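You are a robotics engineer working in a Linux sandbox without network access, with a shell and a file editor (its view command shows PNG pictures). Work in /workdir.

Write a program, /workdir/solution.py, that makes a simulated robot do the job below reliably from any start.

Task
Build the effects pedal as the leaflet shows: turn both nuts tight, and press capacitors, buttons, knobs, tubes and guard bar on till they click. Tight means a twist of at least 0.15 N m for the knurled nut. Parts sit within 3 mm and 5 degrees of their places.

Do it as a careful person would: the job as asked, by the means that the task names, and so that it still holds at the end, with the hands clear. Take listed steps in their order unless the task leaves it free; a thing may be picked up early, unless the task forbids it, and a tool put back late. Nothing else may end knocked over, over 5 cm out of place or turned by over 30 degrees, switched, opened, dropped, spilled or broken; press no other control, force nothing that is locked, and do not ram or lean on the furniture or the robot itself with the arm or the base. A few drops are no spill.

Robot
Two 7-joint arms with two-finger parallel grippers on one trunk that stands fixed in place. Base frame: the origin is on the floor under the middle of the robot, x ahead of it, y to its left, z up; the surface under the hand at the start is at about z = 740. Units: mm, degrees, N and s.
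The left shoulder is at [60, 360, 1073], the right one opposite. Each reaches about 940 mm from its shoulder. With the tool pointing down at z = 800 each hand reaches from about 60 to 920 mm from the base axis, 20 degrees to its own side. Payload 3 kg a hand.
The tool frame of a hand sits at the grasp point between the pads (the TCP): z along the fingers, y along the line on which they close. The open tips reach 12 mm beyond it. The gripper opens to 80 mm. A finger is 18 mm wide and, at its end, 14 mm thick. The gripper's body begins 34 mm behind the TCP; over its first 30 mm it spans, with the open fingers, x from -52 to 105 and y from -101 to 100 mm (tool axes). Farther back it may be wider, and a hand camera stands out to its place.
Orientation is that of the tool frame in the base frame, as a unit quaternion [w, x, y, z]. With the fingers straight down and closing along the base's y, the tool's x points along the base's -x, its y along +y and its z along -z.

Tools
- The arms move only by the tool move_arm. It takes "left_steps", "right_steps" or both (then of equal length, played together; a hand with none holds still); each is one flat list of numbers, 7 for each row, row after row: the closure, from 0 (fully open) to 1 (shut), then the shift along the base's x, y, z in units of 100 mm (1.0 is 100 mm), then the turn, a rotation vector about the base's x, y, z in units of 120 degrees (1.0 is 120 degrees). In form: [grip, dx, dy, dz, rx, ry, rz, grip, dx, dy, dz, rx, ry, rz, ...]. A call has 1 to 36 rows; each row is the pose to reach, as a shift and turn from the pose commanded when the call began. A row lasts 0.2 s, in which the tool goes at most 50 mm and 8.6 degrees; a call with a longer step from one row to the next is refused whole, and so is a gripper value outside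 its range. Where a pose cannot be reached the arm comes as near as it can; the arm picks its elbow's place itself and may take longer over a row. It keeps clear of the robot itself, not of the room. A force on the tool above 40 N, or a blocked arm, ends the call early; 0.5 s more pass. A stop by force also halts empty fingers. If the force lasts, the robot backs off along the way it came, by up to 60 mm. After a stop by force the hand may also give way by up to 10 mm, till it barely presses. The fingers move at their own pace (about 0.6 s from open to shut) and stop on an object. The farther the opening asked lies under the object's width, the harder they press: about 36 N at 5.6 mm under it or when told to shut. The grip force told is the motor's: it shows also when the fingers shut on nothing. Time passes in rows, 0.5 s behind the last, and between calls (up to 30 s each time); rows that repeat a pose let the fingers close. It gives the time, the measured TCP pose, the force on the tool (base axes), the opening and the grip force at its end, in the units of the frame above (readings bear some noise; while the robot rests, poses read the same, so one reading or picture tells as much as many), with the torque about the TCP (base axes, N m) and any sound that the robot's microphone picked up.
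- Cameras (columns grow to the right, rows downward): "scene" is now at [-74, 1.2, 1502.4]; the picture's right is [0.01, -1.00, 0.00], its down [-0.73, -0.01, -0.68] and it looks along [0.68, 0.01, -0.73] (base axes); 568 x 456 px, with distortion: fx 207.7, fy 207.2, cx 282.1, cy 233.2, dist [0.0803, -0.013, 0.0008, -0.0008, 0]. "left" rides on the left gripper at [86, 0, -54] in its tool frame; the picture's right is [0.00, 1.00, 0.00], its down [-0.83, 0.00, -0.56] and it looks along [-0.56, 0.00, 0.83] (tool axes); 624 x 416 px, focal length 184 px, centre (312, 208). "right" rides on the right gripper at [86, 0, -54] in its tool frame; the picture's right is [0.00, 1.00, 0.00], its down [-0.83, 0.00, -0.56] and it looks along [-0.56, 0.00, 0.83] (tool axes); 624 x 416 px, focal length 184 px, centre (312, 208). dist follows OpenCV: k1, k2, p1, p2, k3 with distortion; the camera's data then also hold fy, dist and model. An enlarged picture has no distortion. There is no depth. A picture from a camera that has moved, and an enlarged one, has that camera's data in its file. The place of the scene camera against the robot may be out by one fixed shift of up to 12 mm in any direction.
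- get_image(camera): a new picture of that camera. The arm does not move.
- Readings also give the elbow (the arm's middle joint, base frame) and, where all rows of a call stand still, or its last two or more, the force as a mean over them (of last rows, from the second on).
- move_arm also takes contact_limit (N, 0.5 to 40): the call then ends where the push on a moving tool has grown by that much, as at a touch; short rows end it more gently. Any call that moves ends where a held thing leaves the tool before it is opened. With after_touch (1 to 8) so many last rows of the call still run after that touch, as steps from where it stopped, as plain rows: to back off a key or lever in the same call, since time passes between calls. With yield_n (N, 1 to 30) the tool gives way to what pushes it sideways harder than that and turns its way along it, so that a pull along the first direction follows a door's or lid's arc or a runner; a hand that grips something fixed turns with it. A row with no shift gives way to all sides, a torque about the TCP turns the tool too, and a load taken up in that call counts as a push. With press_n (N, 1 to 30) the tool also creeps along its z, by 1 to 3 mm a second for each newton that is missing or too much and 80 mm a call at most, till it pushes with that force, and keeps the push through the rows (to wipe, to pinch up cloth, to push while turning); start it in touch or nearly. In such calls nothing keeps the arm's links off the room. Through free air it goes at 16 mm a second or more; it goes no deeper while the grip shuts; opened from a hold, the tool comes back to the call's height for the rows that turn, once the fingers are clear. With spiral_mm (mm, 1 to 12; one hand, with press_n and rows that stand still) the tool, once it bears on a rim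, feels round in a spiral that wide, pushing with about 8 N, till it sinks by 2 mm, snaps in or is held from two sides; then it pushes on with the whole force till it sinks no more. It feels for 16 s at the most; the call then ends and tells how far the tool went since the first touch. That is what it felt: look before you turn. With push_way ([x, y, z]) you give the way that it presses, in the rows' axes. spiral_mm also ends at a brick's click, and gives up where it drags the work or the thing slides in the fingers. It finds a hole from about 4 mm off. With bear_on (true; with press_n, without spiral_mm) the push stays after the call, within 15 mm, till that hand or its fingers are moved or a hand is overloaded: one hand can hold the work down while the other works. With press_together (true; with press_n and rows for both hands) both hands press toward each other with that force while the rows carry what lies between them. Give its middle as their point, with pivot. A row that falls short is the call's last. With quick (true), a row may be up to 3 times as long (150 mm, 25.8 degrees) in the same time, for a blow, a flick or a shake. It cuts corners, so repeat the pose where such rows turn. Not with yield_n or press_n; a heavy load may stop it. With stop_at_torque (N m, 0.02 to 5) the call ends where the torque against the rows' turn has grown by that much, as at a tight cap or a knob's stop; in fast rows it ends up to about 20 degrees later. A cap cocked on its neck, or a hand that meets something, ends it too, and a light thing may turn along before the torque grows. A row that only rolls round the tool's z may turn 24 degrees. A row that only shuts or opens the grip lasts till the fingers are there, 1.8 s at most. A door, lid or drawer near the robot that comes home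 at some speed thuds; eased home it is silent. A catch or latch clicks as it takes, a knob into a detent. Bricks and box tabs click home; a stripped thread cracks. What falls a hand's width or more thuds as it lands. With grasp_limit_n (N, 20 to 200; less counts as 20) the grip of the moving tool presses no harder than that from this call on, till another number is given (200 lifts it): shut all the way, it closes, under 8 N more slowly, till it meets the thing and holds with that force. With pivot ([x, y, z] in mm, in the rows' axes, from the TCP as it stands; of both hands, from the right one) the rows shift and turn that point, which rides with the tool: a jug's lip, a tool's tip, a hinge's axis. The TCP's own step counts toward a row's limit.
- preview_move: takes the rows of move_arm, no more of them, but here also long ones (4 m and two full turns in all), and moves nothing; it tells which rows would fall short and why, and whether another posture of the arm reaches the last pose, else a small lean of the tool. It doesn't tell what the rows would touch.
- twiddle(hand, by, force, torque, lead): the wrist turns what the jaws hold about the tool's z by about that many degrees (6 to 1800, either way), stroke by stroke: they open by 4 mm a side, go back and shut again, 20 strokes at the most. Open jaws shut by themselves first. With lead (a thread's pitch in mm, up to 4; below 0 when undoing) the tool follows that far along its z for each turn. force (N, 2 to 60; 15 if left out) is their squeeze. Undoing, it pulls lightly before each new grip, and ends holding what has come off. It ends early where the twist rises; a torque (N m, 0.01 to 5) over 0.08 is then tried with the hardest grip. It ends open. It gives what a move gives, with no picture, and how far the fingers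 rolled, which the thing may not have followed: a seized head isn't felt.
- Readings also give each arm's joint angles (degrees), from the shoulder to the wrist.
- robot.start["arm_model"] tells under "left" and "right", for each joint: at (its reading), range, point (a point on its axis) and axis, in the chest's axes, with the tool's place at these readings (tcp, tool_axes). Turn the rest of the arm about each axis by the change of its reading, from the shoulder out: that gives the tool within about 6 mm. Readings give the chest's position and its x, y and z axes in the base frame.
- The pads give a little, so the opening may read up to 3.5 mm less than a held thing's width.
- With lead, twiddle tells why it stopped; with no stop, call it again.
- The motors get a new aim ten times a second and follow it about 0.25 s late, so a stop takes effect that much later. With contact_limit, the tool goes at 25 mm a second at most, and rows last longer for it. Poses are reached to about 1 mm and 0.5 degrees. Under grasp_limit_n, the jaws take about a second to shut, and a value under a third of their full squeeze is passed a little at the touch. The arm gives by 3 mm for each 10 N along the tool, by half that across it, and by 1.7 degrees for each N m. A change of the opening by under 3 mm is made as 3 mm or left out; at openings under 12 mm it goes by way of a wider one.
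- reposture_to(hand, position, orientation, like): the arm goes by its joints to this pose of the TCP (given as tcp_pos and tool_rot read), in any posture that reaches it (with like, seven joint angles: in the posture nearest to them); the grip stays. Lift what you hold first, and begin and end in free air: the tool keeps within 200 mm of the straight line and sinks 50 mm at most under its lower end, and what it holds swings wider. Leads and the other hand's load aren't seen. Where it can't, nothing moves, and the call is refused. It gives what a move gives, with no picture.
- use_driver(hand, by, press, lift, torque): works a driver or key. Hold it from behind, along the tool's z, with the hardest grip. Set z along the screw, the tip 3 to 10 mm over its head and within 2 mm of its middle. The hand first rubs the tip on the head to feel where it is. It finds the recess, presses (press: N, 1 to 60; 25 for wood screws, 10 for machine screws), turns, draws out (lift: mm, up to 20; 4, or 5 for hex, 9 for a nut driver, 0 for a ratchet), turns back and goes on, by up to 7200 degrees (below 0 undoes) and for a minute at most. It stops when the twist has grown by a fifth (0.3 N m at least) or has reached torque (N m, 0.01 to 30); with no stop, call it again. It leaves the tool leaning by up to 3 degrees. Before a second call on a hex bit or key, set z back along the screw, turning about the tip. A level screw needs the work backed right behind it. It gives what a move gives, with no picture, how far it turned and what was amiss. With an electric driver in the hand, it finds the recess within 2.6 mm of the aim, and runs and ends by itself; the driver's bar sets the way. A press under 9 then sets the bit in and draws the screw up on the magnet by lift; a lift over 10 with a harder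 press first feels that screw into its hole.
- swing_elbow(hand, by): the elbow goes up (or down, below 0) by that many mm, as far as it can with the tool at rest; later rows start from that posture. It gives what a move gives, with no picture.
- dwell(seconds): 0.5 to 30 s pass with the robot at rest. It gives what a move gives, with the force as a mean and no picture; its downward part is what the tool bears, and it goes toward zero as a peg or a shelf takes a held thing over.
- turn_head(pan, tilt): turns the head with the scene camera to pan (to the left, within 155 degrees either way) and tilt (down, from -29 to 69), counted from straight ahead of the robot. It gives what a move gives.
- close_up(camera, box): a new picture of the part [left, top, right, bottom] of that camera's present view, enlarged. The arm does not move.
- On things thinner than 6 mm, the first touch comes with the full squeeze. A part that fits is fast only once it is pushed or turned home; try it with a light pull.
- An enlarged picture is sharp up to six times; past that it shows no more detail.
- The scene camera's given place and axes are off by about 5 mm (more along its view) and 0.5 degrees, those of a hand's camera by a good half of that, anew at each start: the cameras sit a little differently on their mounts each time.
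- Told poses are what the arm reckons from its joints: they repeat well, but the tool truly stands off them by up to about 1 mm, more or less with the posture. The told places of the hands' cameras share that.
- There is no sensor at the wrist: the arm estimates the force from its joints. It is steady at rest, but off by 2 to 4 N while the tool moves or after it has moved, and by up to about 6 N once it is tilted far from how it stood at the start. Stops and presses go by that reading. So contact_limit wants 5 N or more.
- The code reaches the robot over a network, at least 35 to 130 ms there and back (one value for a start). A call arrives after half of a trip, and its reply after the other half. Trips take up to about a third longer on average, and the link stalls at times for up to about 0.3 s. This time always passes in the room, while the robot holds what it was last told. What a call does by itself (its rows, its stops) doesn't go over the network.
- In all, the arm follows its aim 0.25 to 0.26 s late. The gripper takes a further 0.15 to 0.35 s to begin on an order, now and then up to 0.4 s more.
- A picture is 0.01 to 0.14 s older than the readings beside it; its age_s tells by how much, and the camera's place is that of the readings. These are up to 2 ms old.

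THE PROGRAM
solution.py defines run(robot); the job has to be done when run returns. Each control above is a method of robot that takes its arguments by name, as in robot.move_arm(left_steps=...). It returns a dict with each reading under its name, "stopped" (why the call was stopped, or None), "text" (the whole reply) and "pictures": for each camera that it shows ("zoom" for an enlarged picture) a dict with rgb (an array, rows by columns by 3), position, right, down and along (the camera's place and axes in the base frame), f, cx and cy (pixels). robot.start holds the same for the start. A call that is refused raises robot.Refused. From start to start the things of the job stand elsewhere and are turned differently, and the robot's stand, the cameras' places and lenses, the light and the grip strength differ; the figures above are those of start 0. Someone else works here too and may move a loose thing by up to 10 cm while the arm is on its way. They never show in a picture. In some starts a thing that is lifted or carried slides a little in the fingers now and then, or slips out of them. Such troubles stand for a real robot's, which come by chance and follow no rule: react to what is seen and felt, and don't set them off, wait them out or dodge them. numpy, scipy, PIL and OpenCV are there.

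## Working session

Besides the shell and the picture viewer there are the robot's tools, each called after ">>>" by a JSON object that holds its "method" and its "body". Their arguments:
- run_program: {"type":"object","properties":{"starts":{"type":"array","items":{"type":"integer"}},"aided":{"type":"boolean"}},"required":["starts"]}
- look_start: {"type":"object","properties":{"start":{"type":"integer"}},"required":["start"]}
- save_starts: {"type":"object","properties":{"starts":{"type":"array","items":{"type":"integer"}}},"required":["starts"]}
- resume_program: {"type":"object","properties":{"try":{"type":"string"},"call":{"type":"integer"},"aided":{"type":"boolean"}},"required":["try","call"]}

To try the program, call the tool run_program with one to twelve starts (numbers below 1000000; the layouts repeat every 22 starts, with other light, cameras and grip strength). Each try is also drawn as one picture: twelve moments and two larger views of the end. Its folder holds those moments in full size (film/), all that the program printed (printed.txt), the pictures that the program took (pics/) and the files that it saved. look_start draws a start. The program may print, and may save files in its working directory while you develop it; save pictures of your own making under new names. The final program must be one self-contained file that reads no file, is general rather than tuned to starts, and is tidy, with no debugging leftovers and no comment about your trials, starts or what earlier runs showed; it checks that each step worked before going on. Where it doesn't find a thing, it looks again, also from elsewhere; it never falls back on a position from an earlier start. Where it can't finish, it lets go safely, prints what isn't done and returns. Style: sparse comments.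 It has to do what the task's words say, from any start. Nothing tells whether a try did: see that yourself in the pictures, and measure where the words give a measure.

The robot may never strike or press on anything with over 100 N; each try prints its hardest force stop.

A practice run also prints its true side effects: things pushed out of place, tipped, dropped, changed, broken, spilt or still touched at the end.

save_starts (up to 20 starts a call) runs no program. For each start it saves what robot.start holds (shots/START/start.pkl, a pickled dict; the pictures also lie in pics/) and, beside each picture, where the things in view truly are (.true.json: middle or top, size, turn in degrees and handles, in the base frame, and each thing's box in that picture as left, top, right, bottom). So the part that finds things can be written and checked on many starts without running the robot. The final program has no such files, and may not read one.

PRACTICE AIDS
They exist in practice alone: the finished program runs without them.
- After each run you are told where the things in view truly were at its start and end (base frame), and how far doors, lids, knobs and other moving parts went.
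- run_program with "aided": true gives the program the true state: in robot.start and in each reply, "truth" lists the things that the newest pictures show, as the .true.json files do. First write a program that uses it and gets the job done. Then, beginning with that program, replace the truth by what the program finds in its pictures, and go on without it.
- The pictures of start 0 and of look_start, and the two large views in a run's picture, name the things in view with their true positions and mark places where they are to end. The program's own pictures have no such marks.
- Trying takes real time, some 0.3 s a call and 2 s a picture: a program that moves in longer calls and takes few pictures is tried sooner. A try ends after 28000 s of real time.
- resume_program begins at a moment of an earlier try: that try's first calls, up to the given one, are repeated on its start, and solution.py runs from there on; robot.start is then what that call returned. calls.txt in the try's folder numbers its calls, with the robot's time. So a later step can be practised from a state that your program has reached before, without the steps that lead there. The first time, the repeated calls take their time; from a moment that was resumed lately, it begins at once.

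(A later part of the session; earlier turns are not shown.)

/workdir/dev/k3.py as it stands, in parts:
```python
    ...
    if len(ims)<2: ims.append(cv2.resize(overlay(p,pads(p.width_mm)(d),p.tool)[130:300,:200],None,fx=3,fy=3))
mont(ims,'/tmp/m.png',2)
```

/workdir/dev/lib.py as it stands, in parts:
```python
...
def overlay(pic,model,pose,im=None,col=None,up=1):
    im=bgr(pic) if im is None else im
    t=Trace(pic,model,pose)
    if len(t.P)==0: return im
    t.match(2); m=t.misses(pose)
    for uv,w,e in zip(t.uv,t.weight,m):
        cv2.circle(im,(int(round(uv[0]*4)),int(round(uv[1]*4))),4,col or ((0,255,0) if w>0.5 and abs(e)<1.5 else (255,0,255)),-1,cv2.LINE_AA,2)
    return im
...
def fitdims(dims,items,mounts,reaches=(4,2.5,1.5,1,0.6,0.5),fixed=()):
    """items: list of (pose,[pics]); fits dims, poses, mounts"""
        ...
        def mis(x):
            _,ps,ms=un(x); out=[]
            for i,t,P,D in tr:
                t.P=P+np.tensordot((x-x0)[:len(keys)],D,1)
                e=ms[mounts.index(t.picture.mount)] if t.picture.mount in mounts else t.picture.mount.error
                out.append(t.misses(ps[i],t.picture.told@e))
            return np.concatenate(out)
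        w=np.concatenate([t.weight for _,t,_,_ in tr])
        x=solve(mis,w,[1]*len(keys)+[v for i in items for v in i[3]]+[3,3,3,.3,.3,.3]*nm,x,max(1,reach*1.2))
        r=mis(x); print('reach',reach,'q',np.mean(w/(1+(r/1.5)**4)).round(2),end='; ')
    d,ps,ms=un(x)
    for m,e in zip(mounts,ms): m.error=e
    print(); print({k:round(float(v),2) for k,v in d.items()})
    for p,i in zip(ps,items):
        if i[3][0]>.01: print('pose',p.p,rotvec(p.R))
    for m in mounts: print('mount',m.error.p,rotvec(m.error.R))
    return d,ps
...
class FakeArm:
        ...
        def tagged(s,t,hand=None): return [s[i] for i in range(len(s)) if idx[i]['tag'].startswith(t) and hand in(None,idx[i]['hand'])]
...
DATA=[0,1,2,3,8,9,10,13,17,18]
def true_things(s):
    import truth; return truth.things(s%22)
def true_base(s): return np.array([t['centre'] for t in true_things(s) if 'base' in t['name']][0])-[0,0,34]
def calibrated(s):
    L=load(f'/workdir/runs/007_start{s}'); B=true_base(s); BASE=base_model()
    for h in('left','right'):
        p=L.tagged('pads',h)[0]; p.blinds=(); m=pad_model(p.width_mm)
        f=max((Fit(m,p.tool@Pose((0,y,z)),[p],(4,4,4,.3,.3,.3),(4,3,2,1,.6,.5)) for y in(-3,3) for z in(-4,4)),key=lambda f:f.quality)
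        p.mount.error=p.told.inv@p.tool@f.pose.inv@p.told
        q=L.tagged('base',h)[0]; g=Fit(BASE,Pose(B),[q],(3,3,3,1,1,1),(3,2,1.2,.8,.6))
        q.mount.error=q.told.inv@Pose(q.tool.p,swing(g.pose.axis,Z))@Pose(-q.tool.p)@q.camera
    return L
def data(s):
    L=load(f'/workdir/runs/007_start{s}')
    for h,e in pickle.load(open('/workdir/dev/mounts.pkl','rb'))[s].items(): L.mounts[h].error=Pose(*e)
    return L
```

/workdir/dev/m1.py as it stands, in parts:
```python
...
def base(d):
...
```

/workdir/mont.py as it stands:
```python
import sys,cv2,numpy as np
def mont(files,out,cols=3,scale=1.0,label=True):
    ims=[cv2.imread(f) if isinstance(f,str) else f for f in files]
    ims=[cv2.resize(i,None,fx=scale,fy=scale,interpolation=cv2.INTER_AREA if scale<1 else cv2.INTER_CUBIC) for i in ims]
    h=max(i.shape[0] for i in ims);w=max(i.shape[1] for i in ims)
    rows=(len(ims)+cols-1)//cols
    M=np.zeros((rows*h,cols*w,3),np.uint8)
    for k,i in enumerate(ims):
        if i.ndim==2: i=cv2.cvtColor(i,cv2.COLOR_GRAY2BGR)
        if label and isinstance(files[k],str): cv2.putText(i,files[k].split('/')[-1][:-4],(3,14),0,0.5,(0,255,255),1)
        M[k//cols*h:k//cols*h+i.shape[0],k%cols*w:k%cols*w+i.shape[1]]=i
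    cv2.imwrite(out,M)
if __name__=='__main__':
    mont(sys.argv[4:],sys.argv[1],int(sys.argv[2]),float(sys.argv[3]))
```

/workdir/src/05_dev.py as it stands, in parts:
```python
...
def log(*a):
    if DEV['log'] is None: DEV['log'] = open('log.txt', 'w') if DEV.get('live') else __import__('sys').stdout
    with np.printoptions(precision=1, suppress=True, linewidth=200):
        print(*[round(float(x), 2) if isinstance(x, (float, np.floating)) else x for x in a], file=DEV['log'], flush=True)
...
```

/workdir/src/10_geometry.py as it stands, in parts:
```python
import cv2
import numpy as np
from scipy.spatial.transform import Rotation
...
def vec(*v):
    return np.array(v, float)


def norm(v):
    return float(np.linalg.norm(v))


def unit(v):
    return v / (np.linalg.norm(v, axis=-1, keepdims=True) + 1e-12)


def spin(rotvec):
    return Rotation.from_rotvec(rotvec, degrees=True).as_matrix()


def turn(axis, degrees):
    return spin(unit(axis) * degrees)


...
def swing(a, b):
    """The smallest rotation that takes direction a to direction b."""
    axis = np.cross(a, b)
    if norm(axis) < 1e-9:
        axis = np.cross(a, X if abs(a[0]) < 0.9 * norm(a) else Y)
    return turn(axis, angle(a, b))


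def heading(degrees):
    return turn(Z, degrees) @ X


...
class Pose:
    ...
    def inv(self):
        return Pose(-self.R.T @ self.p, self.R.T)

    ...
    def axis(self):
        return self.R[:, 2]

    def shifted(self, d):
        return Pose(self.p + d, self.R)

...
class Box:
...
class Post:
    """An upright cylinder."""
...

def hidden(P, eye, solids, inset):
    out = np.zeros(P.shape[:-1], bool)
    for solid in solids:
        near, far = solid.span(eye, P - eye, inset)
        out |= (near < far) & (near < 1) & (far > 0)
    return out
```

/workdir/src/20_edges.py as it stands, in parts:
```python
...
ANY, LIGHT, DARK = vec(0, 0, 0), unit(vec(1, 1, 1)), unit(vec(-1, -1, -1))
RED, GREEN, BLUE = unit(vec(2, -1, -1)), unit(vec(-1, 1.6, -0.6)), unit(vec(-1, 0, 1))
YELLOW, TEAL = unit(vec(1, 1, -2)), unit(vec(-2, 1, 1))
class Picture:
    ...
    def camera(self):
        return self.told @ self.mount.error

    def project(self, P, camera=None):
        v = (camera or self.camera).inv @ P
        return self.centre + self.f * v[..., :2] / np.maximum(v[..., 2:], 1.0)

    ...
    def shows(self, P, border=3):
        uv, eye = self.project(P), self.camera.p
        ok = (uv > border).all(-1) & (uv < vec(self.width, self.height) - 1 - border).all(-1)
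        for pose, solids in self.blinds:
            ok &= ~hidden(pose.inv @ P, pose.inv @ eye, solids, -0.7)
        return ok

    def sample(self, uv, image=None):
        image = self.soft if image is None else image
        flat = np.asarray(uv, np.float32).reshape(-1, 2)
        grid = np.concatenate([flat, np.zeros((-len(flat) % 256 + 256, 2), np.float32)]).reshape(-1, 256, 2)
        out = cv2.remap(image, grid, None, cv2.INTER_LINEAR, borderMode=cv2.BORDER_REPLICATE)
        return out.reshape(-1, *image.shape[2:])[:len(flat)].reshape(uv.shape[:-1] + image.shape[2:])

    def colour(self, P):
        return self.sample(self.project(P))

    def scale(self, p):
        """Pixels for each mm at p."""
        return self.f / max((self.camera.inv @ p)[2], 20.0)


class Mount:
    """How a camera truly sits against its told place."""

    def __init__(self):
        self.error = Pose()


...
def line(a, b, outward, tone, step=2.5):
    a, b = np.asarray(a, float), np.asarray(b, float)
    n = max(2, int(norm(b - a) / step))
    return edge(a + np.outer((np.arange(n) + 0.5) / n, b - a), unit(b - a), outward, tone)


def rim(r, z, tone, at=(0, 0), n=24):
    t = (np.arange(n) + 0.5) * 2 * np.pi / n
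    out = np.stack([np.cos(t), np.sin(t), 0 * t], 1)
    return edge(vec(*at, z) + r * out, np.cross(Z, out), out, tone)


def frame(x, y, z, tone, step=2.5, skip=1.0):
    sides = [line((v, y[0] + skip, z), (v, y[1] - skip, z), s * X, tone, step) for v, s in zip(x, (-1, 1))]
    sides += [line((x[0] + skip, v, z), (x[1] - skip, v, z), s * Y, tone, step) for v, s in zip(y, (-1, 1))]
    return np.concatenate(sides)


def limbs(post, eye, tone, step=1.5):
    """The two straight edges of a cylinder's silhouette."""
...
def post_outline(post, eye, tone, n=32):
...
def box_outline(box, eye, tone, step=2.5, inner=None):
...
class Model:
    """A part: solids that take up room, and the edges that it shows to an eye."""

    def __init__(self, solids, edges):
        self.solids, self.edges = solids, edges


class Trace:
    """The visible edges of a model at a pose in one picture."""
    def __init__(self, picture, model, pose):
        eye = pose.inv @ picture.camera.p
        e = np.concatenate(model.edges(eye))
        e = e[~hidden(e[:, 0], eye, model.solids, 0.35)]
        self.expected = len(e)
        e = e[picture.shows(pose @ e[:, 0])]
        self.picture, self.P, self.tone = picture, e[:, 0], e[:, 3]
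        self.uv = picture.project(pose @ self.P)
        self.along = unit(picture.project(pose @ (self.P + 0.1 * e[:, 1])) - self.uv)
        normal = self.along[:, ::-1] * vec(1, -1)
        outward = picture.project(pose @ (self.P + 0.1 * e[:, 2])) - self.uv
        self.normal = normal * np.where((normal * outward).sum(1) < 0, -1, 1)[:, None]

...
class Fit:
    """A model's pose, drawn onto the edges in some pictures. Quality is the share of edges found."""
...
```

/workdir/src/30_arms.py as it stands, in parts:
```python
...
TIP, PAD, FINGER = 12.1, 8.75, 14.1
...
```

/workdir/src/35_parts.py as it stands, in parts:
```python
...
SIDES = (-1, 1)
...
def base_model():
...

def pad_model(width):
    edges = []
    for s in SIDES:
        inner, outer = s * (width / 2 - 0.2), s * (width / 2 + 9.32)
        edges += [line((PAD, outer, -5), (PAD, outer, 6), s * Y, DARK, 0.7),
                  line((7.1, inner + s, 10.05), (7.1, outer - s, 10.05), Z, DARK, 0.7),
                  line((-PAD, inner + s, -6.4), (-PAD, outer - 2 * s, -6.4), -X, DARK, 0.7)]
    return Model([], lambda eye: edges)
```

```bash
cd /workdir; python3 - <<'E'
s=open('src/20_edges.py').read()
s+='''

def grid(*axes):
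    return np.stack(np.meshgrid(*axes, indexing="ij"), -1).reshape(-1, len(axes)).astype(float)


def level_shifts(radius, step):
    steps = step * np.arange(-int(radius / step), int(radius / step) + 1)
    shifts = grid(steps, steps, [0])
    return shifts[np.linalg.norm(shifts, axis=1) <= radius + 0.1]


def sweep(model, poses, pictures, shifts, step):
    """The poses, each under the shift at which its edges show most clearly; the clearest first."""
    found = []
    for pose in poses:
        total, count = np.zeros(len(shifts)), 1
        for picture in pictures:
            trace = Trace(picture, model, pose)
            keep = slice(None, None, 1 + len(trace.P) // 90)
            P, tone = pose @ trace.P[keep], trace.tone[keep]
            count += max(len(P), 0.5 * min(trace.expected, 70))
            if len(P):
                uv = picture.project(P + shifts[:, None])
                across = max(1.2, 0.7 * step * picture.scale(pose.p)) * trace.normal[keep]
                inside, outside = picture.sample(uv - across), picture.sample(uv + across)
                ratio = (inside - outside) / ((inside + outside) / 2 + 14)
                wanted = np.where(tone.any(1), (ratio * tone).sum(2), 0.7 * np.linalg.norm(ratio, axis=2))
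                total += np.tanh(np.maximum(wanted, -0.03) / 0.25).sum(1)
        found.append((total.max() / count, pose.shifted(shifts[total.argmax()])))
    return [pose for _, pose in sorted(found, key=lambda f: -f[0])]
'''
open('src/20_edges.py','w').write(s)
s=open('src/35_parts.py').read()
s=s[:s.index('def pad_model')]+'''def pad_model(width):
    edges = []
    for s in SIDES:
        def y(v):
            return s * (width / 2 + v)

        edges += [line((PAD, y(9.32), -5), (PAD, y(9.32), 6), s * Y, DARK, 0.7),
                  line((-7, y(8.55), -6.4), (6, y(8.55), -6.4), s * Y, DARK, 0.8),
                  line((7.1, y(1), 9.85), (7.1, y(8), 9.85), Z, DARK, 0.7),
                  line((-PAD, y(1), -6.45), (-PAD, y(7), -6.45), -X, DARK, 0.7)]
    return Model([], lambda eye: edges)
'''
open('src/35_parts.py','w').write(s)
s=open('dev/lib.py').read()
s=s.replace("f=max((Fit(m,p.tool@Pose((0,y,z)),[p],(4,4,4,.3,.3,.3),(4,3,2,1,.6,.5)) for y in(-3,3) for z in(-4,4)),key=lambda f:f.quality)",
"st=np.arange(-8,8.1,1.25); f=Fit(m,sweep(m,[p.tool],[p],grid(st,st,st),1.25)[0],[p],(4,4,4,.2,.2,.2),(1.5,1,.6,.5)); L.q=getattr(L,'q',[])+[round(f.quality,2)]")
open('dev/lib.py','w').write(s)
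E
cd dev; cat > k2.py <<'E'
from lib import *
BASE=base_model(); ims=[]; out={}; st={}
for s in DATA:
    L=calibrated(s); B=true_base(s); out[s]={h:(m.error.p,m.error.R) for h,m in L.mounts.items()}
    o=[]
    for h in('left','right'):
        for q in L.tagged('base',h):
            g=Fit(BASE,Pose(B),[q],(3,3,3,1,1,1),(3,2,1.2,.8,.6)); o.append(str((g.pose.p-B).round(1)))
        w=L.tagged('wide',h)[0]
        ring=B+vec(*[(x,y,0) for x in range(-130,131,10) for y in range(-150,151,10) if abs(x)>80 or abs(y)>100])
        def lg(c): c=np.log(c+4); return np.stack([c[...,0]-c[...,1],c[...,2]-c[...,1],c.mean(-1)],-1)
        mat=np.median(lg(w.colour(ring)),0)
        for p in L.tagged('survey',h):
            for t in true_things(s):
                c=np.array(t['centre']); c[2]=t['foot_top_z'][1]-1
                if 'nut' in t['name']: c[0]+=9
                if 'cover' in t['name']: c[:2]+=[-15,15]
                if p.shows(c[None],15)[0]:
                    around=c*vec(1,1,0)+749*Z+vec(*[30*heading(a) for a in range(0,360,15)])
                    v=lg(p.colour(c[None]))[0]-mat; v[2]=lg(p.colour(c[None]))[0,2]-np.median(lg(p.colour(around))[:,2]); st.setdefault(t['name'],[]).append(v)
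            for n,P in(('wood',B+vec([170,-360,-9],[-200,-100,-9],[0,-360,-9],[-200,100,-9],[0,370,-9])),('mat',ring[::37]),('ring',B+vec([-60,-294,10],[85,-296,10])),('plate',B+vec([20,0,12]))):
                for c in P[p.shows(P)]: st.setdefault(n,[]).append(lg(p.colour(c[None]))[0]-mat)
    print(s,L.q,*o,mat)
for k,v in st.items(): v=np.array(v); print(f'{k:16}',len(v),np.median(v,0),np.percentile(v,7,0),np.percentile(v,93,0))
pickle.dump(out,open('/workdir/dev/mounts.pkl','wb'))
E
python3 k2.py
```

```text
0 [0.98, 0.94] [ 0.1  0.4 -0.2] [-0.3 -0.8 -0.9] [ 0.1  1.1 -0.6] [0.2 0.1 0.6] [ 0.8 -0.2  0.4] [ 0.2  0.6 -0.2] [-0.14  0.1   4.73]
1 [0.99, 1.0] [-0.1  0.2  0.1] [0.4 0.1 0.2] [-0.3  0.5 -0.3] [-0.1  0.3  0.1] [-0.5  1.4 -0.3] [-0.3 -0.  -0.3] [-0.08  0.03  4.57]
2 [0.99, 1.0] [0.  0.1 0. ] [-0.8 -0.4 -0. ] [ 0.4  0.8 -0.2] [0.1 0.1 1.2] [ 0.1 -0.5  1.1] [0.4 0.7 0.9] [-0.07 -0.01  4.68]
3 [0.99, 0.99] [-0.1  0.3  0.3] [0.4 0.9 0. ] [ 0.3  0.  -0.1] [ 1.  -0.8  0.3] [ 0.8  0.1 -0.6] [ 0.3 -1.  -0.1] [-0.05 -0.01  4.75]
8 [1.0, 0.9] [-0.3 -0.5 -0.2] [-0.  -0.3 -0.6] [ 0.1 -0.6 -0.6] [ 0.6 -0.1  0.8] [1.2 1.3 0.2] [ 0.2 -0.1  0.4] [-0.07 -0.    4.8 ]
9 [1.0, 0.99] [ 0.  -0.2  0.6] [-0.4 -0.6  0.1] [ 0.  -0.1 -0.1] [ 0.2 -0.1  0.3] [1.  1.  0.2] [-1.   0.4  0. ] [ 0.1  -0.08  4.96]
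10 [1.0, 0.97] [0.8 0.1 0.4] [1.5 1.2 0.6] [ 1.8 -1.5 -0.2] [ 0.4 -0.2 -0.8] [ 0.8 -0.4 -0.3] [ 0.5 -0.4 -0.8] [-0.06  0.02  4.98]
13 [0.99, 1.0] [0.1 0.9 0.3] [0.3 0.8 0.2] [ 0.1  0.8 -0.3] [0.3 0.7 0.4] [ 0.5  1.4 -0.1] [-0.   0.1  0. ] [-0.11  0.04  4.89]
17 [0.98, 1.0] [0.2 0.5 0.4] [1.  0.3 0.1] [-0.3 -0.  -0.1] [-0.3  0.4 -0.1] [ 0.5  1.4 -0.3] [-1.   0.5 -0.5] [-0.09  0.04  4.98]
18 [1.0, 1.0] [-0.6 -0.3  0.5] [-0.2 -0.5  1. ] [-0.8 -0.9  0.4] [-0.3  0.3  0.6] [0.4 0.1 0. ] [-0.8  0.6 -0.3] [-0.08  0.    4.79]
transformer      28 [ 0.29 -1.3   0.22] [ 0.24 -1.69 -0.02] [ 0.31 -1.1   0.35]
amplifier tube   37 [ 0.08 -0.07 -0.33] [ 0.01 -0.18 -0.46] [ 0.15 -0.01  0.01]
wood             110 [ 0.32 -0.47 -0.09] [ 0.28 -0.51 -0.48] [ 0.37 -0.35  0.13]
mat              339 [-0.    0.   -0.03] [-0.02 -0.02 -0.56] [0.02 0.02 0.15]
plate            40 [ 0.12 -0.09  0.51] [ 0.11 -0.1   0.43] [ 0.13 -0.09  0.61]
circuit board    15 [-0.2  -0.33 -0.08] [-0.53 -0.54 -0.35] [ 0.   -0.23  0.15]
blue capacitor   38 [-0.34  0.46 -0.09] [-0.49  0.36 -0.25] [-0.17  0.5   0.06]
pedal base       20 [ 0.12 -0.09 -0.07] [ 0.11 -0.1  -0.08] [ 0.13 -0.09 -0.05]
pedal cover      10 [ 1.09 -0.17 -0.01] [ 1.06 -0.2  -0.04] [ 1.16 -0.15  0.02]
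cream knob       22 [ 0.17 -0.25  0.47] [ 0.12 -0.26  0.44] [ 0.18 -0.23  0.54]
knurled nut      39 [ 0.12 -0.1   0.48] [ 0.04 -0.11 -0.36] [0.13 0.01 0.82]
ring             20 [ 0.23 -0.25 -0.36] [ 0.06 -0.46 -0.53] [ 0.34 -0.05 -0.24]
foot button      44 [ 0.12 -0.09 -0.71] [ 0.1  -0.12 -1.07] [ 0.14 -0.07 -0.47]
yellow knob      17 [ 0.28 -1.29  0.06] [ 0.24 -1.52 -0.02] [ 0.31 -0.8   0.24]
guard bar        10 [ 0.11 -0.08  0.33] [ 0.07 -0.14 -0.07] [ 0.14 -0.04  0.5 ]
teal knob        12 [-0.71 -0.1  -0.13] [-0.81 -0.12 -0.24] [-0.33 -0.08  0.11]
```

```bash
cd /workdir/dev; cat > k4.py <<'E'
from lib import *
ims=[]
def leaf(d):
    t=turn(Y,d['lean'])@Z; n=turn(Y,d['lean'])@X; w=d['w']; h=d['h']
    E=[line((0,-w,0),(0,w,0),-t,-YELLOW,8)]+[line(s*w*Y,s*w*Y+h*t,s*Y,LIGHT,8) for s in SIDES]+[line(h*t-w*Y,h*t+w*Y,t,LIGHT,8)]
    return Model([],lambda eye:E)
for s in (0,3,9,18):
    L=data(s); B=true_base(s); P=L.tagged('wide'); d=dict(lean=25,w=210,h=297)
    best=max((Fit(leaf(dict(d,lean=l)),sweep(leaf(dict(d,lean=l)),[Pose(B+vec(200,0,-9),turn(Z,a)) for a in range(-24,25,3)],P,grid(np.arange(-60,61,8),np.arange(-150,151,8),[0]),8)[0],P,(20,20,1,.1,.1,5),(12,8,5,4)) for l in(25,)),key=lambda f:f.quality)
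    d,ps=fitdims(d,[(leaf,best.pose,P,[9,9,.5,.01,.01,3])],[],reaches=(25,20,15,10,8,5,4,4,4)); print(ps[0].p-B)
    ims+=[overlay(P[s%2],leaf(d),ps[0])]
def stand(d):
    so=[Post(d['r'],(0,d['h']),(0,58*s)) for s in SIDES]; top=Post(d['rod'],(-48,48)); T=Pose((0,0,d['top']),turn(X,90))
    def edges(eye):
        e=limbs(top,T.inv@eye,ANY); e=np.concatenate([(T@e[:,0])[:,None],e[:,1:]@T.R.T],1)
        return [post_outline(p,eye,YELLOW) for p in so]+[e]+[limbs(Post(d['rod'],(20,50),p.at),eye,ANY) for p in so]
    return Model(so+[Post(4,(0,60),p.at) for p in so],edges)
for s in(0,3,9,18):
    L=data(s); B=true_base(s); P=L.tagged('close guard')
    d,ps=fitdims(dict(r=10.5,h=9,rod=4,top=62),[(stand,Pose(B+vec(85,-230,0)),P,[2,2,.3,.1,.1,.5])],[],reaches=(3,2,1.5,1,.6)); print(ps[0].p-B)
    if s<5: ims.append(overlay(P[0],stand(d),ps[0]))
mont(ims,'/tmp/m.png',3)
E
sed -i 's/x=solve(mis,w,\[1\]\*len(keys)/x=solve(mis,w,[max(1,reaches[0]\/2)]*len(keys)/' lib.py; python3 k4.py | grep -v reach
```

```text
{'lean': 27.94, 'w': 210.89, 'h': 297.0}
pose [ 850.42 -114.48  740.58] [ 0.    0.01 -1.29]
[195.42 -54.48  -8.42]
{'lean': 29.68, 'w': 213.17, 'h': 297.0}
pose [816.56  44.02 740.42] [-0.01 -0.    9.77]
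[211.56   4.02  -8.58]
{'lean': 27.93, 'w': 210.97, 'h': 297.0}
pose [671.3   37.5  740.61] [ 0.01  0.01 -4.45]
[216.3   47.5   -8.39]
{'lean': 28.4, 'w': 211.35, 'h': 297.0}
pose [965.95 -81.54 740.62] [-0.01  0.01  5.32]
[210.95 -71.54  -8.38]
{'r': 10.89, 'h': 10.19, 'rod': 3.38, 'top': 63.02}
pose [ 740.53 -290.12  749.17] [0.   0.01 0.03]
[  85.53 -230.12    0.17]
{'r': 10.7, 'h': 10.66, 'rod': 2.26, 'top': 61.12}
pose [ 691.05 -190.6   749.1 ] [-0.   -0.   -0.17]
[  86.05 -230.6     0.1 ]
{'r': 10.76, 'h': 10.53, 'rod': 3.57, 'top': 63.35}
pose [ 540.34 -239.6   749.25] [-0.   -0.01  0.12]
[  85.34 -229.6     0.25]
{'r': 10.7, 'h': 10.57, 'rod': 2.39, 'top': 61.33}
pose [ 840.24 -239.5   749.18] [ 0.   -0.01  0.04]
[  85.24 -229.5     0.18]
```

View /tmp/m.png

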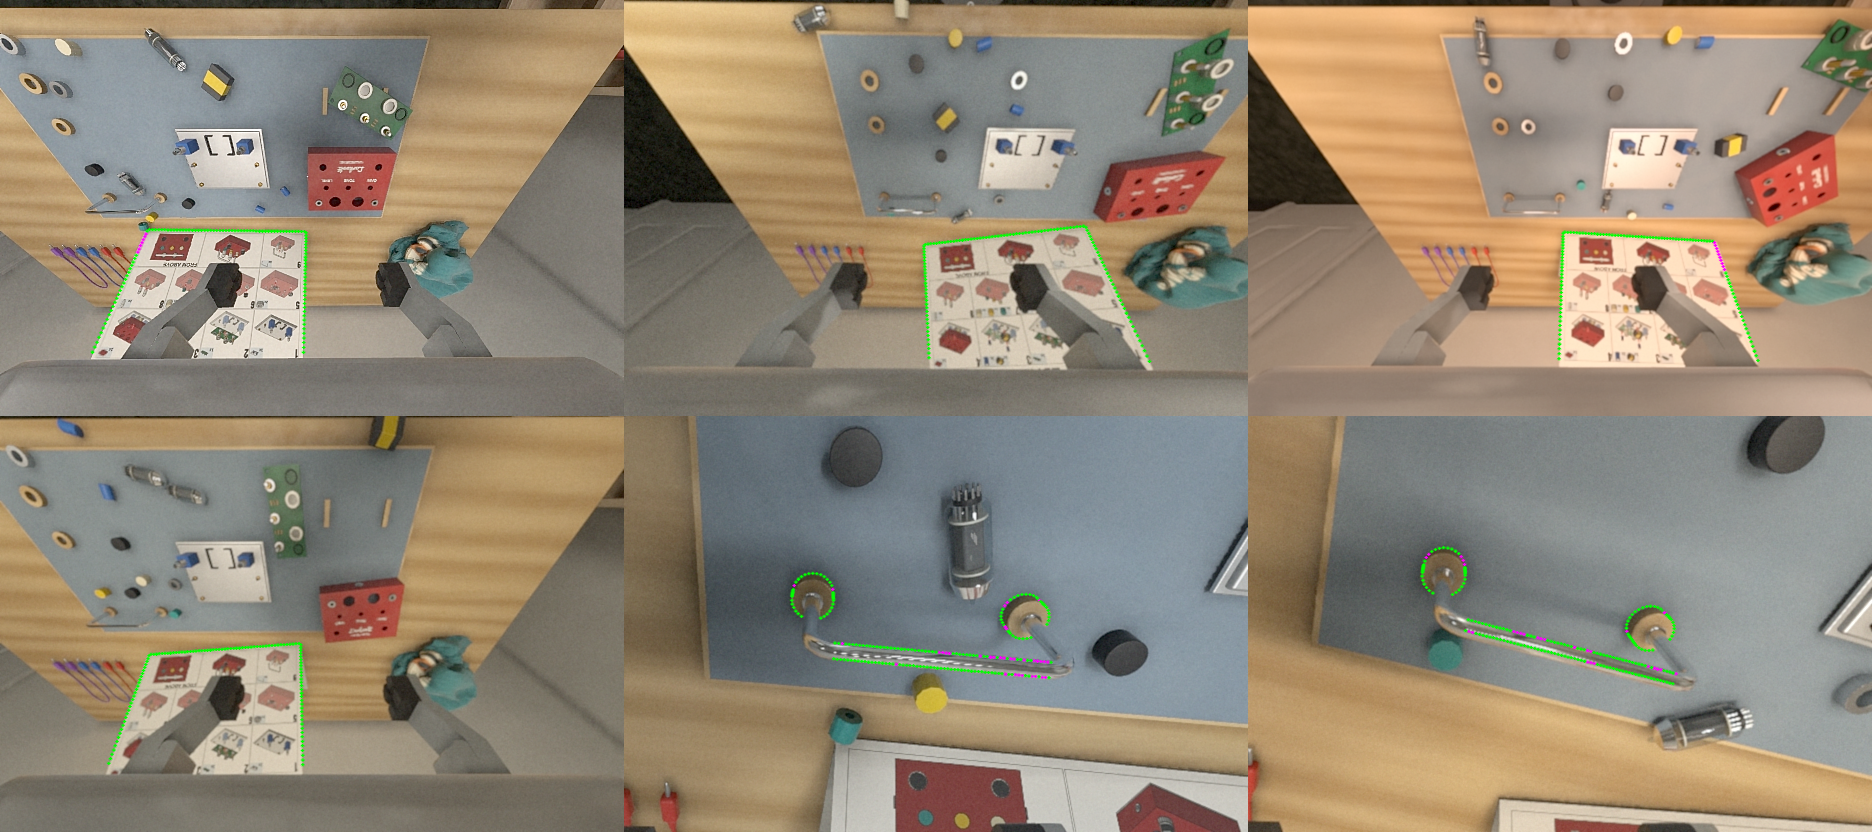

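```bash
cd /workdir; python3 - <<'E'
s=open('src/20_edges.py').read()
s=s.replace('''    def __init__(self, solids, edges):
        self.solids, self.edges = solids, edges
''','''    def __init__(self, solids, edges, glass=False):
        self.solids, self.edges = solids, edges
        self.opaque = [] if glass else solids
''').replace("hidden(e[:, 0], eye, model.solids, 0.35)","hidden(e[:, 0], eye, model.opaque, 0.35)")
s=s.replace('''def frame(x, y''','''def arc(r, z, eye, outward, tone):
    """The part of a rim that faces the eye."""
    e = rim(r, z, tone, n=32)
    e = e[e[:, 2] @ unit(eye * vec(1, 1, 0)) > 0.25]
    e[:, 2] = outward
    return e


def frame(x, y''')
s=s.replace('''    def scale(self, p):''','''    @cached_property
    def tints(self):
        """Red and blue against green, and brightness against the surroundings, as logarithms."""
        logs = np.log(self.soft + 4)
        grey = cv2.resize(self.soft.mean(2), None, fx=0.25, fy=0.25, interpolation=cv2.INTER_AREA)
        around = cv2.resize(cv2.medianBlur(grey.astype(np.uint8), 31), (self.width, self.height))
        return np.dstack([logs[..., 0] - logs[..., 1], logs[..., 2] - logs[..., 1],
                          np.log((self.soft.mean(2) + 4) / (around + np.float32(4)))])

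    def tint(self, P):
        return self.sample(self.project(P), self.tints) - self.mount.cast

    def scale(self, p):''')
s=s.replace('''    """How a camera truly sits against its told place."""

    def __init__(self):
        self.error = Pose()''','''    """How a camera truly sits against its told place, and the tint in which it shows the mat."""

    def __init__(self):
        self.error, self.cast = Pose(), np.zeros(3)''')
open('src/20_edges.py','w').write(s)
s=open('src/10_geometry.py').read()
s=s.replace("import cv2\n","from functools import cached_property\n\nimport cv2\n")
s=s.replace('''def hidden(''','''class Rod:
    """A cylinder from one point to another."""

    def __init__(self, r, a, b):
        along = np.subtract(b, a, dtype=float)
        self.post, self.pose = Post(r, (0, norm(along))), Pose(a, swing(Z, along))

    def span(self, eye, rays, inset):
        return self.post.span(self.pose.inv @ eye, rays @ self.pose.R, inset)

    def distance(self, P):
        return self.post.distance(self.pose.inv @ P)


def hidden(''')
s=s.replace('''def spin(rotvec):''','''def ramp(v, lo, hi):
    return np.clip((v - lo) / (hi - lo), 0, 1)


def spin(rotvec):''')
open('src/10_geometry.py','w').write(s)
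E
cat > src/35_parts.py <<'E'


# ---------------------------------------------------------------- the parts
# Pedal frame: x from the switches toward the tubes, z up from the underside of the base.

SIDES = (-1, 1)
SWITCHES = [(-36, 52 * s) for s in SIDES]


def like(tint, red, blue, width):
    return np.exp(-((tint[..., 0] - red) ** 2 + (tint[..., 1] - blue) ** 2) / width ** 2)


def wooden(tint):
    return like(tint, 0.32, -0.45, 0.2)


class Kind(Model):
    """A sort of part. The cue rates tints for it and is high at its spots, over a patch of the given radius.
    Rests are the attitudes in which it can lie, each with the height of its origin."""

    def __init__(self, name, solids, edges, cue, spots, patch, size, rests, glass=False):
        super().__init__(solids, edges, glass)
        self.name, self.cue, self.spots, self.patch = name, cue, vec(*spots), patch
        self.size, self.rests, self.big = size, rests, size > 50
        self.round = False

    def distance(self, P):
        return np.min([solid.distance(P) for solid in self.solids], 0)


def yawed(height, step, span=360, R=np.eye(3)):
    return [(turn(Z, yaw) @ R, height) for yaw in np.arange(0, span, step)]


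def round_kind(name, r, half, edges, cue, spots=((0, 0, 0),), patch=None, glass=False):
    rests = [(np.eye(3), half)] + yawed(r, 12, 360 if glass else 180, turn(Y, 90))
    kind = Kind(name, [Post(r, (-half, half))], edges, cue, spots, patch or r - 1.5, np.hypot(r, half), rests, glass)
    kind.round, kind.radius, kind.half = True, r, half
    return kind


def plain_kind(name, r, half, tone, cue):
    post = Post(r, (-half, half))
    spots = [0.55 * (r * heading(a) + s * half * Z) for a in range(0, 360, 90) for s in SIDES]
    return round_kind(name, r, half, lambda eye: [post_outline(post, eye, tone)], cue, spots)


def base_kind():
    slabs = [Box((-62, 62), (-80, 80), (0, 5)), Box((-59, 59), (-77, 77), (0, 12))]
    bodies = [Box((x - 9.8, x + 9.8), (y - 9.7, y + 9.7), (12, 45)) for x, y in SWITCHES]
    stems = [Post(r, z, at) for at in SWITCHES for r, z in ((6, (45, 59)), (4, (59, 68)))]
    bracket = [Box((-52.5, -15.5), (20.7 * s, 23.5 * s), (12, 18.5)) for s in SIDES]
    bracket += [Box((-34 + 15.7 * t, -34 + 18.5 * t), (10.1 * s, 23.5 * s), (12, 18.5)) for s in SIDES for t in SIDES]
    standoffs = [Post(4, (12, 17), (x, 62.5 * s)) for x in (4, 48) for s in SIDES]
    pins = [Post(2, (17, 26), (4, 62.5 * s)) for s in SIDES]

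    def edges(eye):
        return ([frame((-62, 62), (-80, 80), 4.8, LIGHT, 4)] + [box_outline(b, eye, BLUE) for b in bodies]
                + [box_outline(b, eye, DARK) for b in bracket] + [limbs(p, eye, ANY) for p in stems]
                + [post_outline(p, eye, YELLOW, 12) for p in standoffs])

    return Kind("base", slabs + bodies + stems + bracket + standoffs + pins, edges,
                lambda t: like(t, 0.12, -0.09, 0.15), grid((-5, 5), (-30, 0, 30), [12]), 55, 120, yawed(0, 5))


def board_kind():
    plate = Box((-28, 28), (-68, 68), (0, 2))
    sockets = [Post(11, (2, 22), (14, 24 * s)) for s in SIDES]
    pots, bushes, shafts = ([Post(r, z, (-19, y)) for y in (-44, 0, 44)]
                            for r, z in ((8, (2, 14)), (4.4, (14, 31)), (3, (31, 42.5))))
    rings = [Post(9.6, (2, 7), (14, 53 * s)) for s in SIDES]

    def edges(eye):
        return ([box_outline(plate, eye, GREEN)] + [post_outline(p, eye, ANY) for p in sockets + pots]
                + [post_outline(p, eye, ANY, 12) for p in shafts] + [limbs(p, eye, YELLOW) for p in bushes]
                + [rim(7.1, 22, DARK, p.at) for p in sockets] + [post_outline(p, eye, -GREEN) for p in rings]
                + [rim(2.7, 2, -GREEN, (-22, 62.5 * s), 12) for s in SIDES])

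    return Kind("circuit board", [plate] + sockets + pots + bushes + shafts + rings, edges,
                lambda t: ramp(-t[..., 0] - t[..., 1], 0.3, 0.55) * ramp(-t[..., 0], -0.05, 0.1),
                grid([-3], (-60, -22, 0, 22, 60), [2]), 32, 80, yawed(4, 6))


def cover_kind():
    shell = Box((-62, 62), (-80, 80), (0, 41.5))
    bushes = [Post(7, (41.5, 46.5), (40, 58 * s)) for s in SIDES]
    holes = [rim(6.8, 41.5, -RED, at) for at in SWITCHES] + [rim(5.4, 41.5, -RED, (7, y), 16) for y in (-44, 0, 44)]
    holes += [rim(12.4, 41.5, -RED, (40, 24 * s), 36) for s in SIDES]
    holes += [rim(r, 46.5, tone, p.at, n) for p in bushes for r, tone, n in ((7, -RED, 20), (3.5, DARK, 12))]
    return Kind("cover", [shell] + bushes, lambda eye: [box_outline(shell, eye, RED, 4)] + holes,
                lambda t: ramp(t[..., 0], 0.55, 0.8), grid((-20, 20), (-70, -20, 20, 70), [41.5]), 60, 110, yawed(0, 5))


def stand_kind():
    posts = [Post(10.75, (0, 10.5), (0, 58 * s)) for s in SIDES]
    spots = [vec(*p.at, 10.5) + 8 * heading(a) for p in posts for a in range(0, 360, 60)]
    return Kind("stand", posts, lambda eye: [post_outline(p, eye, YELLOW) for p in posts], wooden, spots, 9, 70,
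                yawed(0, 4, 180))


def bar_kind():
    rods = [Rod(4, (0, -52, 59), (0, 52, 59))] + [Rod(4.5, (0, 58 * s, 0), (0, 58 * s, 61)) for s in SIDES]
    return Kind("guard bar", rods, lambda eye: [rod_limbs(rod, eye) for rod in rods], None, [(0, 0, 59)], 4, 90, [])


def rod_limbs(rod, eye):
    e = limbs(rod.post, rod.pose.inv @ eye, ANY)
    return np.concatenate([(rod.pose @ e[:, 0])[:, None], e[:, 1:] @ rod.pose.R.T], 1)


def leaflet_kind():
    up, out = turn(Y, 28) @ Z, turn(Y, 28) @ X
    edges = [line(-211 * Y, 211 * Y, -up, -YELLOW, 8)]
    edges += [line(211 * s * Y, 211 * s * Y + 250 * up, s * Y, LIGHT, 8) for s in SIDES]
    kind = Kind("leaflet", [Box((0, 150), (-213, 213), (0, 320))], lambda eye: edges, None, [out], 0, 400, [], True)
    kind.distance = lambda P: kind.solids[0].distance(P @ turn(Y, 28))
    return kind


def transformer_kind():
    block = Box((-15, 15), (-20, 20), (-12, 12))
    corners = [(-15, -12), (15, -12), (15, 12), (-15, 12)]
    band = [line((a[0], 8.3 * s, a[1]), (b[0], 8.3 * s, b[1]), s * Y, YELLOW, 2)
            for a, b in zip(corners, np.roll(corners, 1, 0)) for s in SIDES]

    def edges(eye):
        outline = box_outline(block, eye, DARK, 2)
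        outline[abs(outline[:, 0, 1]) < 8.3, 3] = YELLOW
        return [outline] + band

    return Kind("transformer", [block], edges, lambda t: ramp(-t[..., 1], 0.6, 0.9), grid((-10, 0, 10), (-5, 5), [12]),
                9, 28, yawed(12, 9, 180) + yawed(15, 9, 180, turn(Y, 90)))


def nut_kind():
    def edges(eye):
        face = 5 if eye[2] > 0 else -5
        side = post_outline(Post(11.7, (-5, 5)), eye, ANY, 16)
        return [rim(11.6, face, ANY, n=32), rim(7, face, ANY), side[side[:, 0, 2] != face]]

    def cue(t):
        return np.maximum(like(t, 0.12, -0.09, 0.1), ramp(t[..., 2], 0.2, 0.4) * like(t, 0.12, -0.09, 0.2))

    return round_kind("nut", 12, 5, edges, cue, [9.3 * heading(a) + 5 * Z for a in range(0, 360, 45)], 11)


def tube_kind():
    def edges(eye):
        discs = [arc(9.2, z + 0.6 * s, eye, s * Z, LIGHT) for z in (-15.7, 10.8) for s in SIDES]
        return discs + [limbs(Post(10.3, (-18, 16)), eye, ANY, 2.5), limbs(Post(6.6, (-12, 8)), eye, DARK, 2.5),
                        limbs(Post(6.4, (-26, -22.5)), eye, DARK, 1), arc(6.4, -25.7, eye, -Z, DARK),
                        arc(10, 16.5, eye, -Z, ANY), arc(7, 24, eye, Z, ANY)]

    return round_kind("tube", 10.3, 30, edges, lambda t: ramp(-t[..., 2], 0, 0.25) * like(t, 0.12, -0.1, 0.25),
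                      grid([0], [0], (-10, -5, 0, 5)), 9, True)


def pad_model(width):
    edges = []
    for s in SIDES:
        def y(v):
            return s * (width / 2 + v)

        edges += [line((PAD, y(9.32), -5), (PAD, y(9.32), 6), s * Y, DARK, 0.7),
                  line((-7, y(8.55), -6.4), (6, y(8.55), -6.4), s * Y, DARK, 0.8),
                  line((7.1, y(1), 9.85), (7.1, y(8), 9.85), Z, DARK, 0.7),
                  line((-PAD, y(1), -6.45), (-PAD, y(7), -6.45), -X, DARK, 0.7)]
    return Model([], lambda eye: edges)


BASE, BOARD, COVER, STAND, BAR = base_kind(), board_kind(), cover_kind(), stand_kind(), bar_kind()
LEAFLET, TRANSFORMER, NUT, TUBE = leaflet_kind(), transformer_kind(), nut_kind(), tube_kind()
CAPACITOR = plain_kind("capacitor", 7, 10, BLUE, lambda t: ramp(t[..., 1] - t[..., 0], 0.2, 0.45))
BUTTON = plain_kind("button", 11.5, 7.5, DARK, lambda t: ramp(-t[..., 2], 0.2, 0.45) * like(t, 0.12, -0.1, 0.3))
CREAM_KNOB = plain_kind("cream knob", 9.3, 8.5, ANY, lambda t: like(t, 0.17, -0.26, 0.13) * ramp(t[..., 2], -0.4, 0))
YELLOW_KNOB = plain_kind("yellow knob", 9.3, 8.5, YELLOW, lambda t: ramp(-t[..., 1], 0.6, 0.9))
TEAL_KNOB = plain_kind("teal knob", 9.3, 8.5, TEAL, lambda t: ramp(-t[..., 0], 0.1, 0.3) * like(t, t[..., 0], -0.1, 0.3))
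E
sed -i 's/BASE=base_model()/pass/' dev/lib.py
cat > src/40_sight.py <<'E'


# ---------------------------------------------------------------- finding things

TRAY = 9
CELL = 1.5


class Thing:
    def __init__(self, kind, pose, score=1.0):
        self.kind, self.pose, self.score = kind, pose, score
        self.fixed = False

    def distance(self, P):
        return self.kind.distance(self.pose.inv @ P)


class Bench:
    """The mat on its tray, the table around it, and what is known to be on them."""

    def __init__(self, middle):
        self.level, self.things = middle[2], []
        self.mat, self.half = Pose(middle), vec(400, 500)
        self.cells = middle + grid(np.arange(-250, 235, CELL), np.arange(-460, 460, CELL), [0]).reshape(324, -1, 3)

    def inside(self, P):
        """How far within the tray's border."""
        return (self.half - abs((self.mat.inv @ P)[..., :2])).min(-1)

    def floor(self, P):
        return self.level - TRAY * (self.inside(P) < 0)

    def clearance(self, P, ignore=()):
        """The distance of each point from the nearest thing."""
        above, middle = P[:, 2] - self.level, P.mean(0)
        gap = np.minimum(above + TRAY, np.maximum(above, -self.inside(P)))
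        reach = np.linalg.norm(P - middle, axis=1).max() + 30
        for thing in self.things:
            if thing not in ignore and norm(thing.pose.p - middle) < reach + thing.kind.size:
                gap = np.minimum(gap, thing.distance(P))
        return gap


def mosaic(pictures, P):
    """The tints at the points, each from the sharpest picture that shows it, and which picture that is."""
    tints, source = np.zeros(P.shape, np.float32), np.full(P.shape[:-1], -1)
    best = np.zeros(P.shape[:-1])
    for k, picture in enumerate(pictures):
        uv = picture.project(P)
        margin = np.minimum(uv, vec(picture.width, picture.height) - uv).min(-1)
        merit = np.minimum(margin, 60) * picture.f
        take = merit > best
        take[take] = picture.shows(P[take])
        tints[take], source[take], best[take] = picture.tint(P[take]), k, merit[take]
    return tints, source


def peaks(cue, radius, count, least):
    """The cells around which a patch of the cue stands out most."""
    def mean(r):
        n = int(2 * r / CELL) | 1
        disc = cv2.getStructuringElement(cv2.MORPH_ELLIPSE, (n, n)).astype(np.float32)
        return cv2.filter2D(cue.astype(np.float32), -1, disc / disc.sum())

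    response, found = mean(radius) - 0.6 * mean(2.2 * radius), []
    while len(found) < count and response.max() > least:
        found.append(np.unravel_index(response.argmax(), response.shape))
        cv2.circle(response, (int(found[-1][1]), int(found[-1][0])), int(1.8 * radius / CELL), 0, -1)
    return found


def agreement(kind, pose, pictures):
    spots = pose @ kind.spots
    rates = np.concatenate([kind.cue(p.tint(spots))[p.shows(spots)] for p in pictures] + [[]])
    return float(rates.mean()) if len(rates) else 0.0


def rated(kind, fit, pictures):
    score = fit.quality * ramp(fit.seen, 0.2, 0.6) * (0.3 + 0.7 * ramp(agreement(kind, fit.pose, pictures), 0.05, 0.5))
    return Thing(kind, fit.pose, float(score))


def locate(kind, point, pictures, bench, radius):
    """The thing that best explains the pictures, lying at rest within the radius of the point."""
    step = 5 if kind.patch > 30 else 2
    poses = [Pose((*point[:2], bench.floor(point) + height), R) for R, height in kind.rests]
    if kind is STAND:
        poses = [pose.shifted(58 * s * pose.R[:, 1]) for pose in poses for s in SIDES]
    poses = sweep(kind, poses, pictures, level_shifts(radius, step), step)
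    upright = [pose for pose in poses[3:] if kind.round and pose.axis[2] > 0.9]
    spread = (6, 6, 4, 5, 5, 5) if kind is BOARD else (6, 6, 1, 1, 1, 5) if kind.big else (4, 4, 1.5, 8, 8, 8)
    reaches = (6, 4, 3, 2, 1.2) if step > 2 else (2.5, 1.5, 1)
    return max((rated(kind, Fit(kind, pose, pictures, spread, reaches), pictures) for pose in poses[:3] + upright),
               key=lambda thing: thing.score)


def sightings(kind, count, pictures, bench, tints, source, P):
    """Likely things of a kind in the pictures of one camera position."""
    cue = kind.cue(tints) * (source >= 0)
    if kind is STAND:
        cue *= bench.inside(P) > 12
    found = []
    for cell in peaks(cue, kind.patch, count, 0.1):
        eye, point = pictures[0].camera.p, P[cell]
        height = bench.floor(point) + (30 if kind is COVER else 20 if kind is TRANSFORMER else 10)
        point = eye + (point - eye) * (height - eye[2]) / (point[2] - eye[2])
        shown = [p for p in pictures if p.shows(point + 0.7 * kind.size * grid((-1, 0, 1), (-1, 0, 1), [0])).any()]
        if source[cell] >= 0:
            found.append(locate(kind, point, shown if kind.big else [pictures[source[cell]]], bench,
                                30 if kind.patch > 30 else 16 if kind is TUBE else 10))
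    return found
E
cat > dev/s1.py <<'E'
from lib import *
NAME={'pedal base':BASE,'circuit board':BOARD,'pedal cover':COVER,'guard bar':STAND,'transformer':TRANSFORMER,'blue capacitor':CAPACITOR,'knurled nut':NUT,'foot button':BUTTON,'cream knob':CREAM_KNOB,'yellow knob':YELLOW_KNOB,'teal knob':TEAL_KNOB,'amplifier tube':TUBE}
def setup(s):
    L=data(s); B=true_base(s); bench=Bench(B); bench.mat=Pose(B+vec(-17.5,0,0)); bench.half=vec(168,346)
    ring=B+vec(*[(x,y,0) for x in range(-130,131,10) for y in range(-150,151,10) if abs(x)>80 or abs(y)>100])
    for h in('left','right'): L.mounts[h].cast=np.median(L.tagged('wide',h)[0].tint(ring),0)*vec(1,1,0)
    return L,B,bench
if __name__=='__main__':
  for s in map(int,sys.argv[1:]):
    L,B,bench=setup(s); t0=time.time(); out={}
    for h in('left','right'):
        pics=L.tagged('survey',h); P=bench.cells+10*Z; tints,source=mosaic(pics,P)
        for n,k in NAME.items():
            for th in sightings(k,2 if k.patch>30 else 5,pics,bench,tints,source,P):
                c=th.pose@(vec(0,0,21.5) if k is BOARD else vec(0,0,0))
                e,t=min(((np.hypot(*(c-t['centre'])[:2]),t) for t in true_things(s) if t['name']==n),key=lambda a:a[0])
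                out.setdefault(n,[]).append((round(th.score,2),f"{e:.0f}" if e<12 else 'x'))
    print(s,'%.0fs'%(time.time()-t0),' | '.join(n.split()[-1 if 'knob' not in n else 0][:5]+' '+' '.join(f'{int(a*100)}:{b}' for a,b in sorted(v,reverse=True)[:5] if a>.3 or b!='x') for n,v in out.items()))
E
cd dev; export OMP_NUM_THREADS=1 OPENBLAS_NUM_THREADS=1; (python3 s1.py 0 1 2 3 8 & python3 s1.py 9 10 13 17 18; wait)
```

```text
0 21s base 77:1 73:1 | board  | cover 73:0 | bar 87:0 86:0 | trans 94:1 94:1 87:1 87:1 39:x | capac 98:1 77:1 69:0 67:0 63:x | nut 84:x 82:x 82:x 81:x 80:x | butto 99:1 99:1 93:1 72:x 69:x | cream 87:x 87:1 70:x 54:x 53:x | yello 78:x 75:x 61:1 50:x 49:x | teal 97:2 97:2 | tube 79:1 79:1 50:5 46:x 43:x
1 21s base 72:1 71:2 | board 81:0 34:x | cover 61:1 | bar 86:1 85:1 | trans 88:0 87:0 80:2 80:2 | capac 98:3 97:1 89:0 80:1 78:x | nut 96:0 93:x 91:x 84:x 84:x | butto 97:1 97:1 97:1 96:1 79:x | cream 90:1 89:1 84:x 77:x 55:x | yello 81:0 79:x 78:x 50:2 50:1 | teal 87:1 87:1 75:1 75:1 74:1 | tube 81:1 78:1 51:x 51:x 49:x
2 23s base 77:1 69:1 | board 85:0 37:x | cover 71:0 | bar 85:1 85:1 | trans 80:2 80:2 80:1 79:1 40:5 | capac 88:1 85:1 74:1 71:1 60:x | nut 94:x 90:1 89:x 89:0 84:x | butto 99:1 99:1 95:2 88:x 82:x | cream 89:0 86:1 86:1 83:x 79:x | yello 100:2 73:x 73:x 45:x 43:x | teal 77:0 75:0 75:0 | tube 81:1 66:0 45:9 43:x 42:x
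3 21s base 74:1 71:2 | board 39:x | cover 55:1 | bar 87:1 86:1 | trans 83:1 83:1 78:1 76:1 48:8 | capac 97:2 96:1 93:1 93:1 88:1 | nut 90:x 86:x 85:x 83:x 82:x | butto 100:1 99:0 96:1 71:x 69:x | cream 93:3 59:x 56:x 56:x 45:x | yello 89:1 77:x 77:x 51:x 48:x | teal 36:2 | tube 77:2 71:1 69:1 48:x 44:x
8 22s base 70:2 70:1 | board 69:1 69:1 | cover  | bar 38:1 | trans 94:1 92:1 76:3 76:3 | capac 90:1 87:1 86:1 69:x 69:x | nut 93:1 85:x 83:x 82:x 82:x | butto 100:1 99:2 84:1 81:x 74:x | cream 81:x 81:1 70:x 65:x 59:x | yello 97:0 96:0 77:x 77:1 70:x | teal 79:1 79:1 67:1 67:1 | tube 83:2 79:1 54:8 44:x 44:x
9 23s base 74:1 71:1 | board 82:0 33:x | cover 53:0 | bar 86:0 86:0 | trans 95:0 78:2 78:2 61:1 28:9 | capac 94:0 93:0 78:1 78:1 63:1 | nut 90:x 89:x 89:0 86:x 69:x | butto 99:1 99:1 98:1 73:x 70:x | cream 92:0 86:1 81:x 72:x 32:x | yello 94:5 93:5 92:1 90:0 77:x | teal 83:0 82:0 | tube 76:1 60:2 52:x 52:7 49:x
10 21s base 76:2 72:1 | board 84:1 82:1 36:x 33:x | cover  | bar 87:1 86:1 31:x | trans 90:1 89:1 83:2 82:2 | capac 99:1 99:1 85:2 80:1 74:2 | nut 88:x 87:x 82:x 82:x 81:x | butto 100:1 100:1 100:0 98:2 97:2 | cream 94:1 89:2 79:x 73:x 65:x | yello 81:1 80:1 77:x 74:x 36:x | teal 91:2 33:x 31:x | tube 76:1 56:x 50:x 37:x 33:x
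13 22s base 70:2 69:0 | board 87:1 52:6 36:x | cover 63:1 | bar 87:1 87:1 | trans 85:1 85:1 69:0 47:12 38:x | capac 95:0 95:0 90:2 90:2 65:x | nut 95:x 91:x 91:x 90:x 83:x | butto 100:1 99:2 98:1 96:0 69:x | cream 88:2 77:x 67:x 63:x 63:6 | yello 86:x 86:1 84:x 77:x 77:x | teal 99:1 99:1 88:3 | tube 73:0 67:4 51:x 46:x 46:x
17 20s base 72:1 69:1 | board 81:0 36:x | cover 56:1 | bar 88:0 87:0 | trans 90:1 90:1 87:0 87:0 | capac 97:0 96:0 81:1 77:1 74:1 | nut 93:x 90:x 85:x 84:x 83:x | butto 100:0 98:1 97:1 97:0 84:x | cream 72:x 71:0 52:x 52:x 46:x | yello 88:0 86:0 77:1 56:x 56:x | teal 95:0 73:1 | tube 80:0 50:x 47:x 47:6 40:x
18 23s base 70:1 69:1 | board 82:1 48:x | cover 44:1 | bar 87:0 85:0 33:x | trans 63:3 35:6 | capac 98:1 93:0 93:0 84:2 64:x | nut 99:x 95:x 86:x 85:x 84:x | butto 100:0 100:0 95:1 66:x 65:x | cream 87:0 85:1 83:x 70:x 66:x | yello 84:0 84:0 78:x 65:x 62:x | teal 84:1 84:1 | tube 75:0 51:x 50:x 49:x 48:x
```

```bash
cd /workdir/dev; cat > s2.py <<'E'
from s1 import *
ims=[]
for s,k in((8,COVER),(10,COVER),(18,COVER),(0,BOARD),(3,BOARD),(8,STAND)):
    L,B,bench=setup(s); pics=L.tagged('survey','right' if k is STAND else 'left'); P=bench.cells+10*Z; tints,source=mosaic(pics,P)
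    im=np.zeros(P.shape,np.uint8)
    for i,p in enumerate(pics): im[source==i]=p.colour(P[source==i])[:,::-1]
    c=k.cue(tints); im[...,0]=np.maximum(im[...,0],255*c)
    for cell in peaks(c,k.patch,3,.1): cv2.circle(im,(int(cell[1]),int(cell[0])),4,(0,255,255),-1)
    ims.append(np.ascontiguousarray(im[::-1,::-1]))
mont(ims,'/tmp/m.png',3)
E
python3 s2.py
```

```text
(no output)
```

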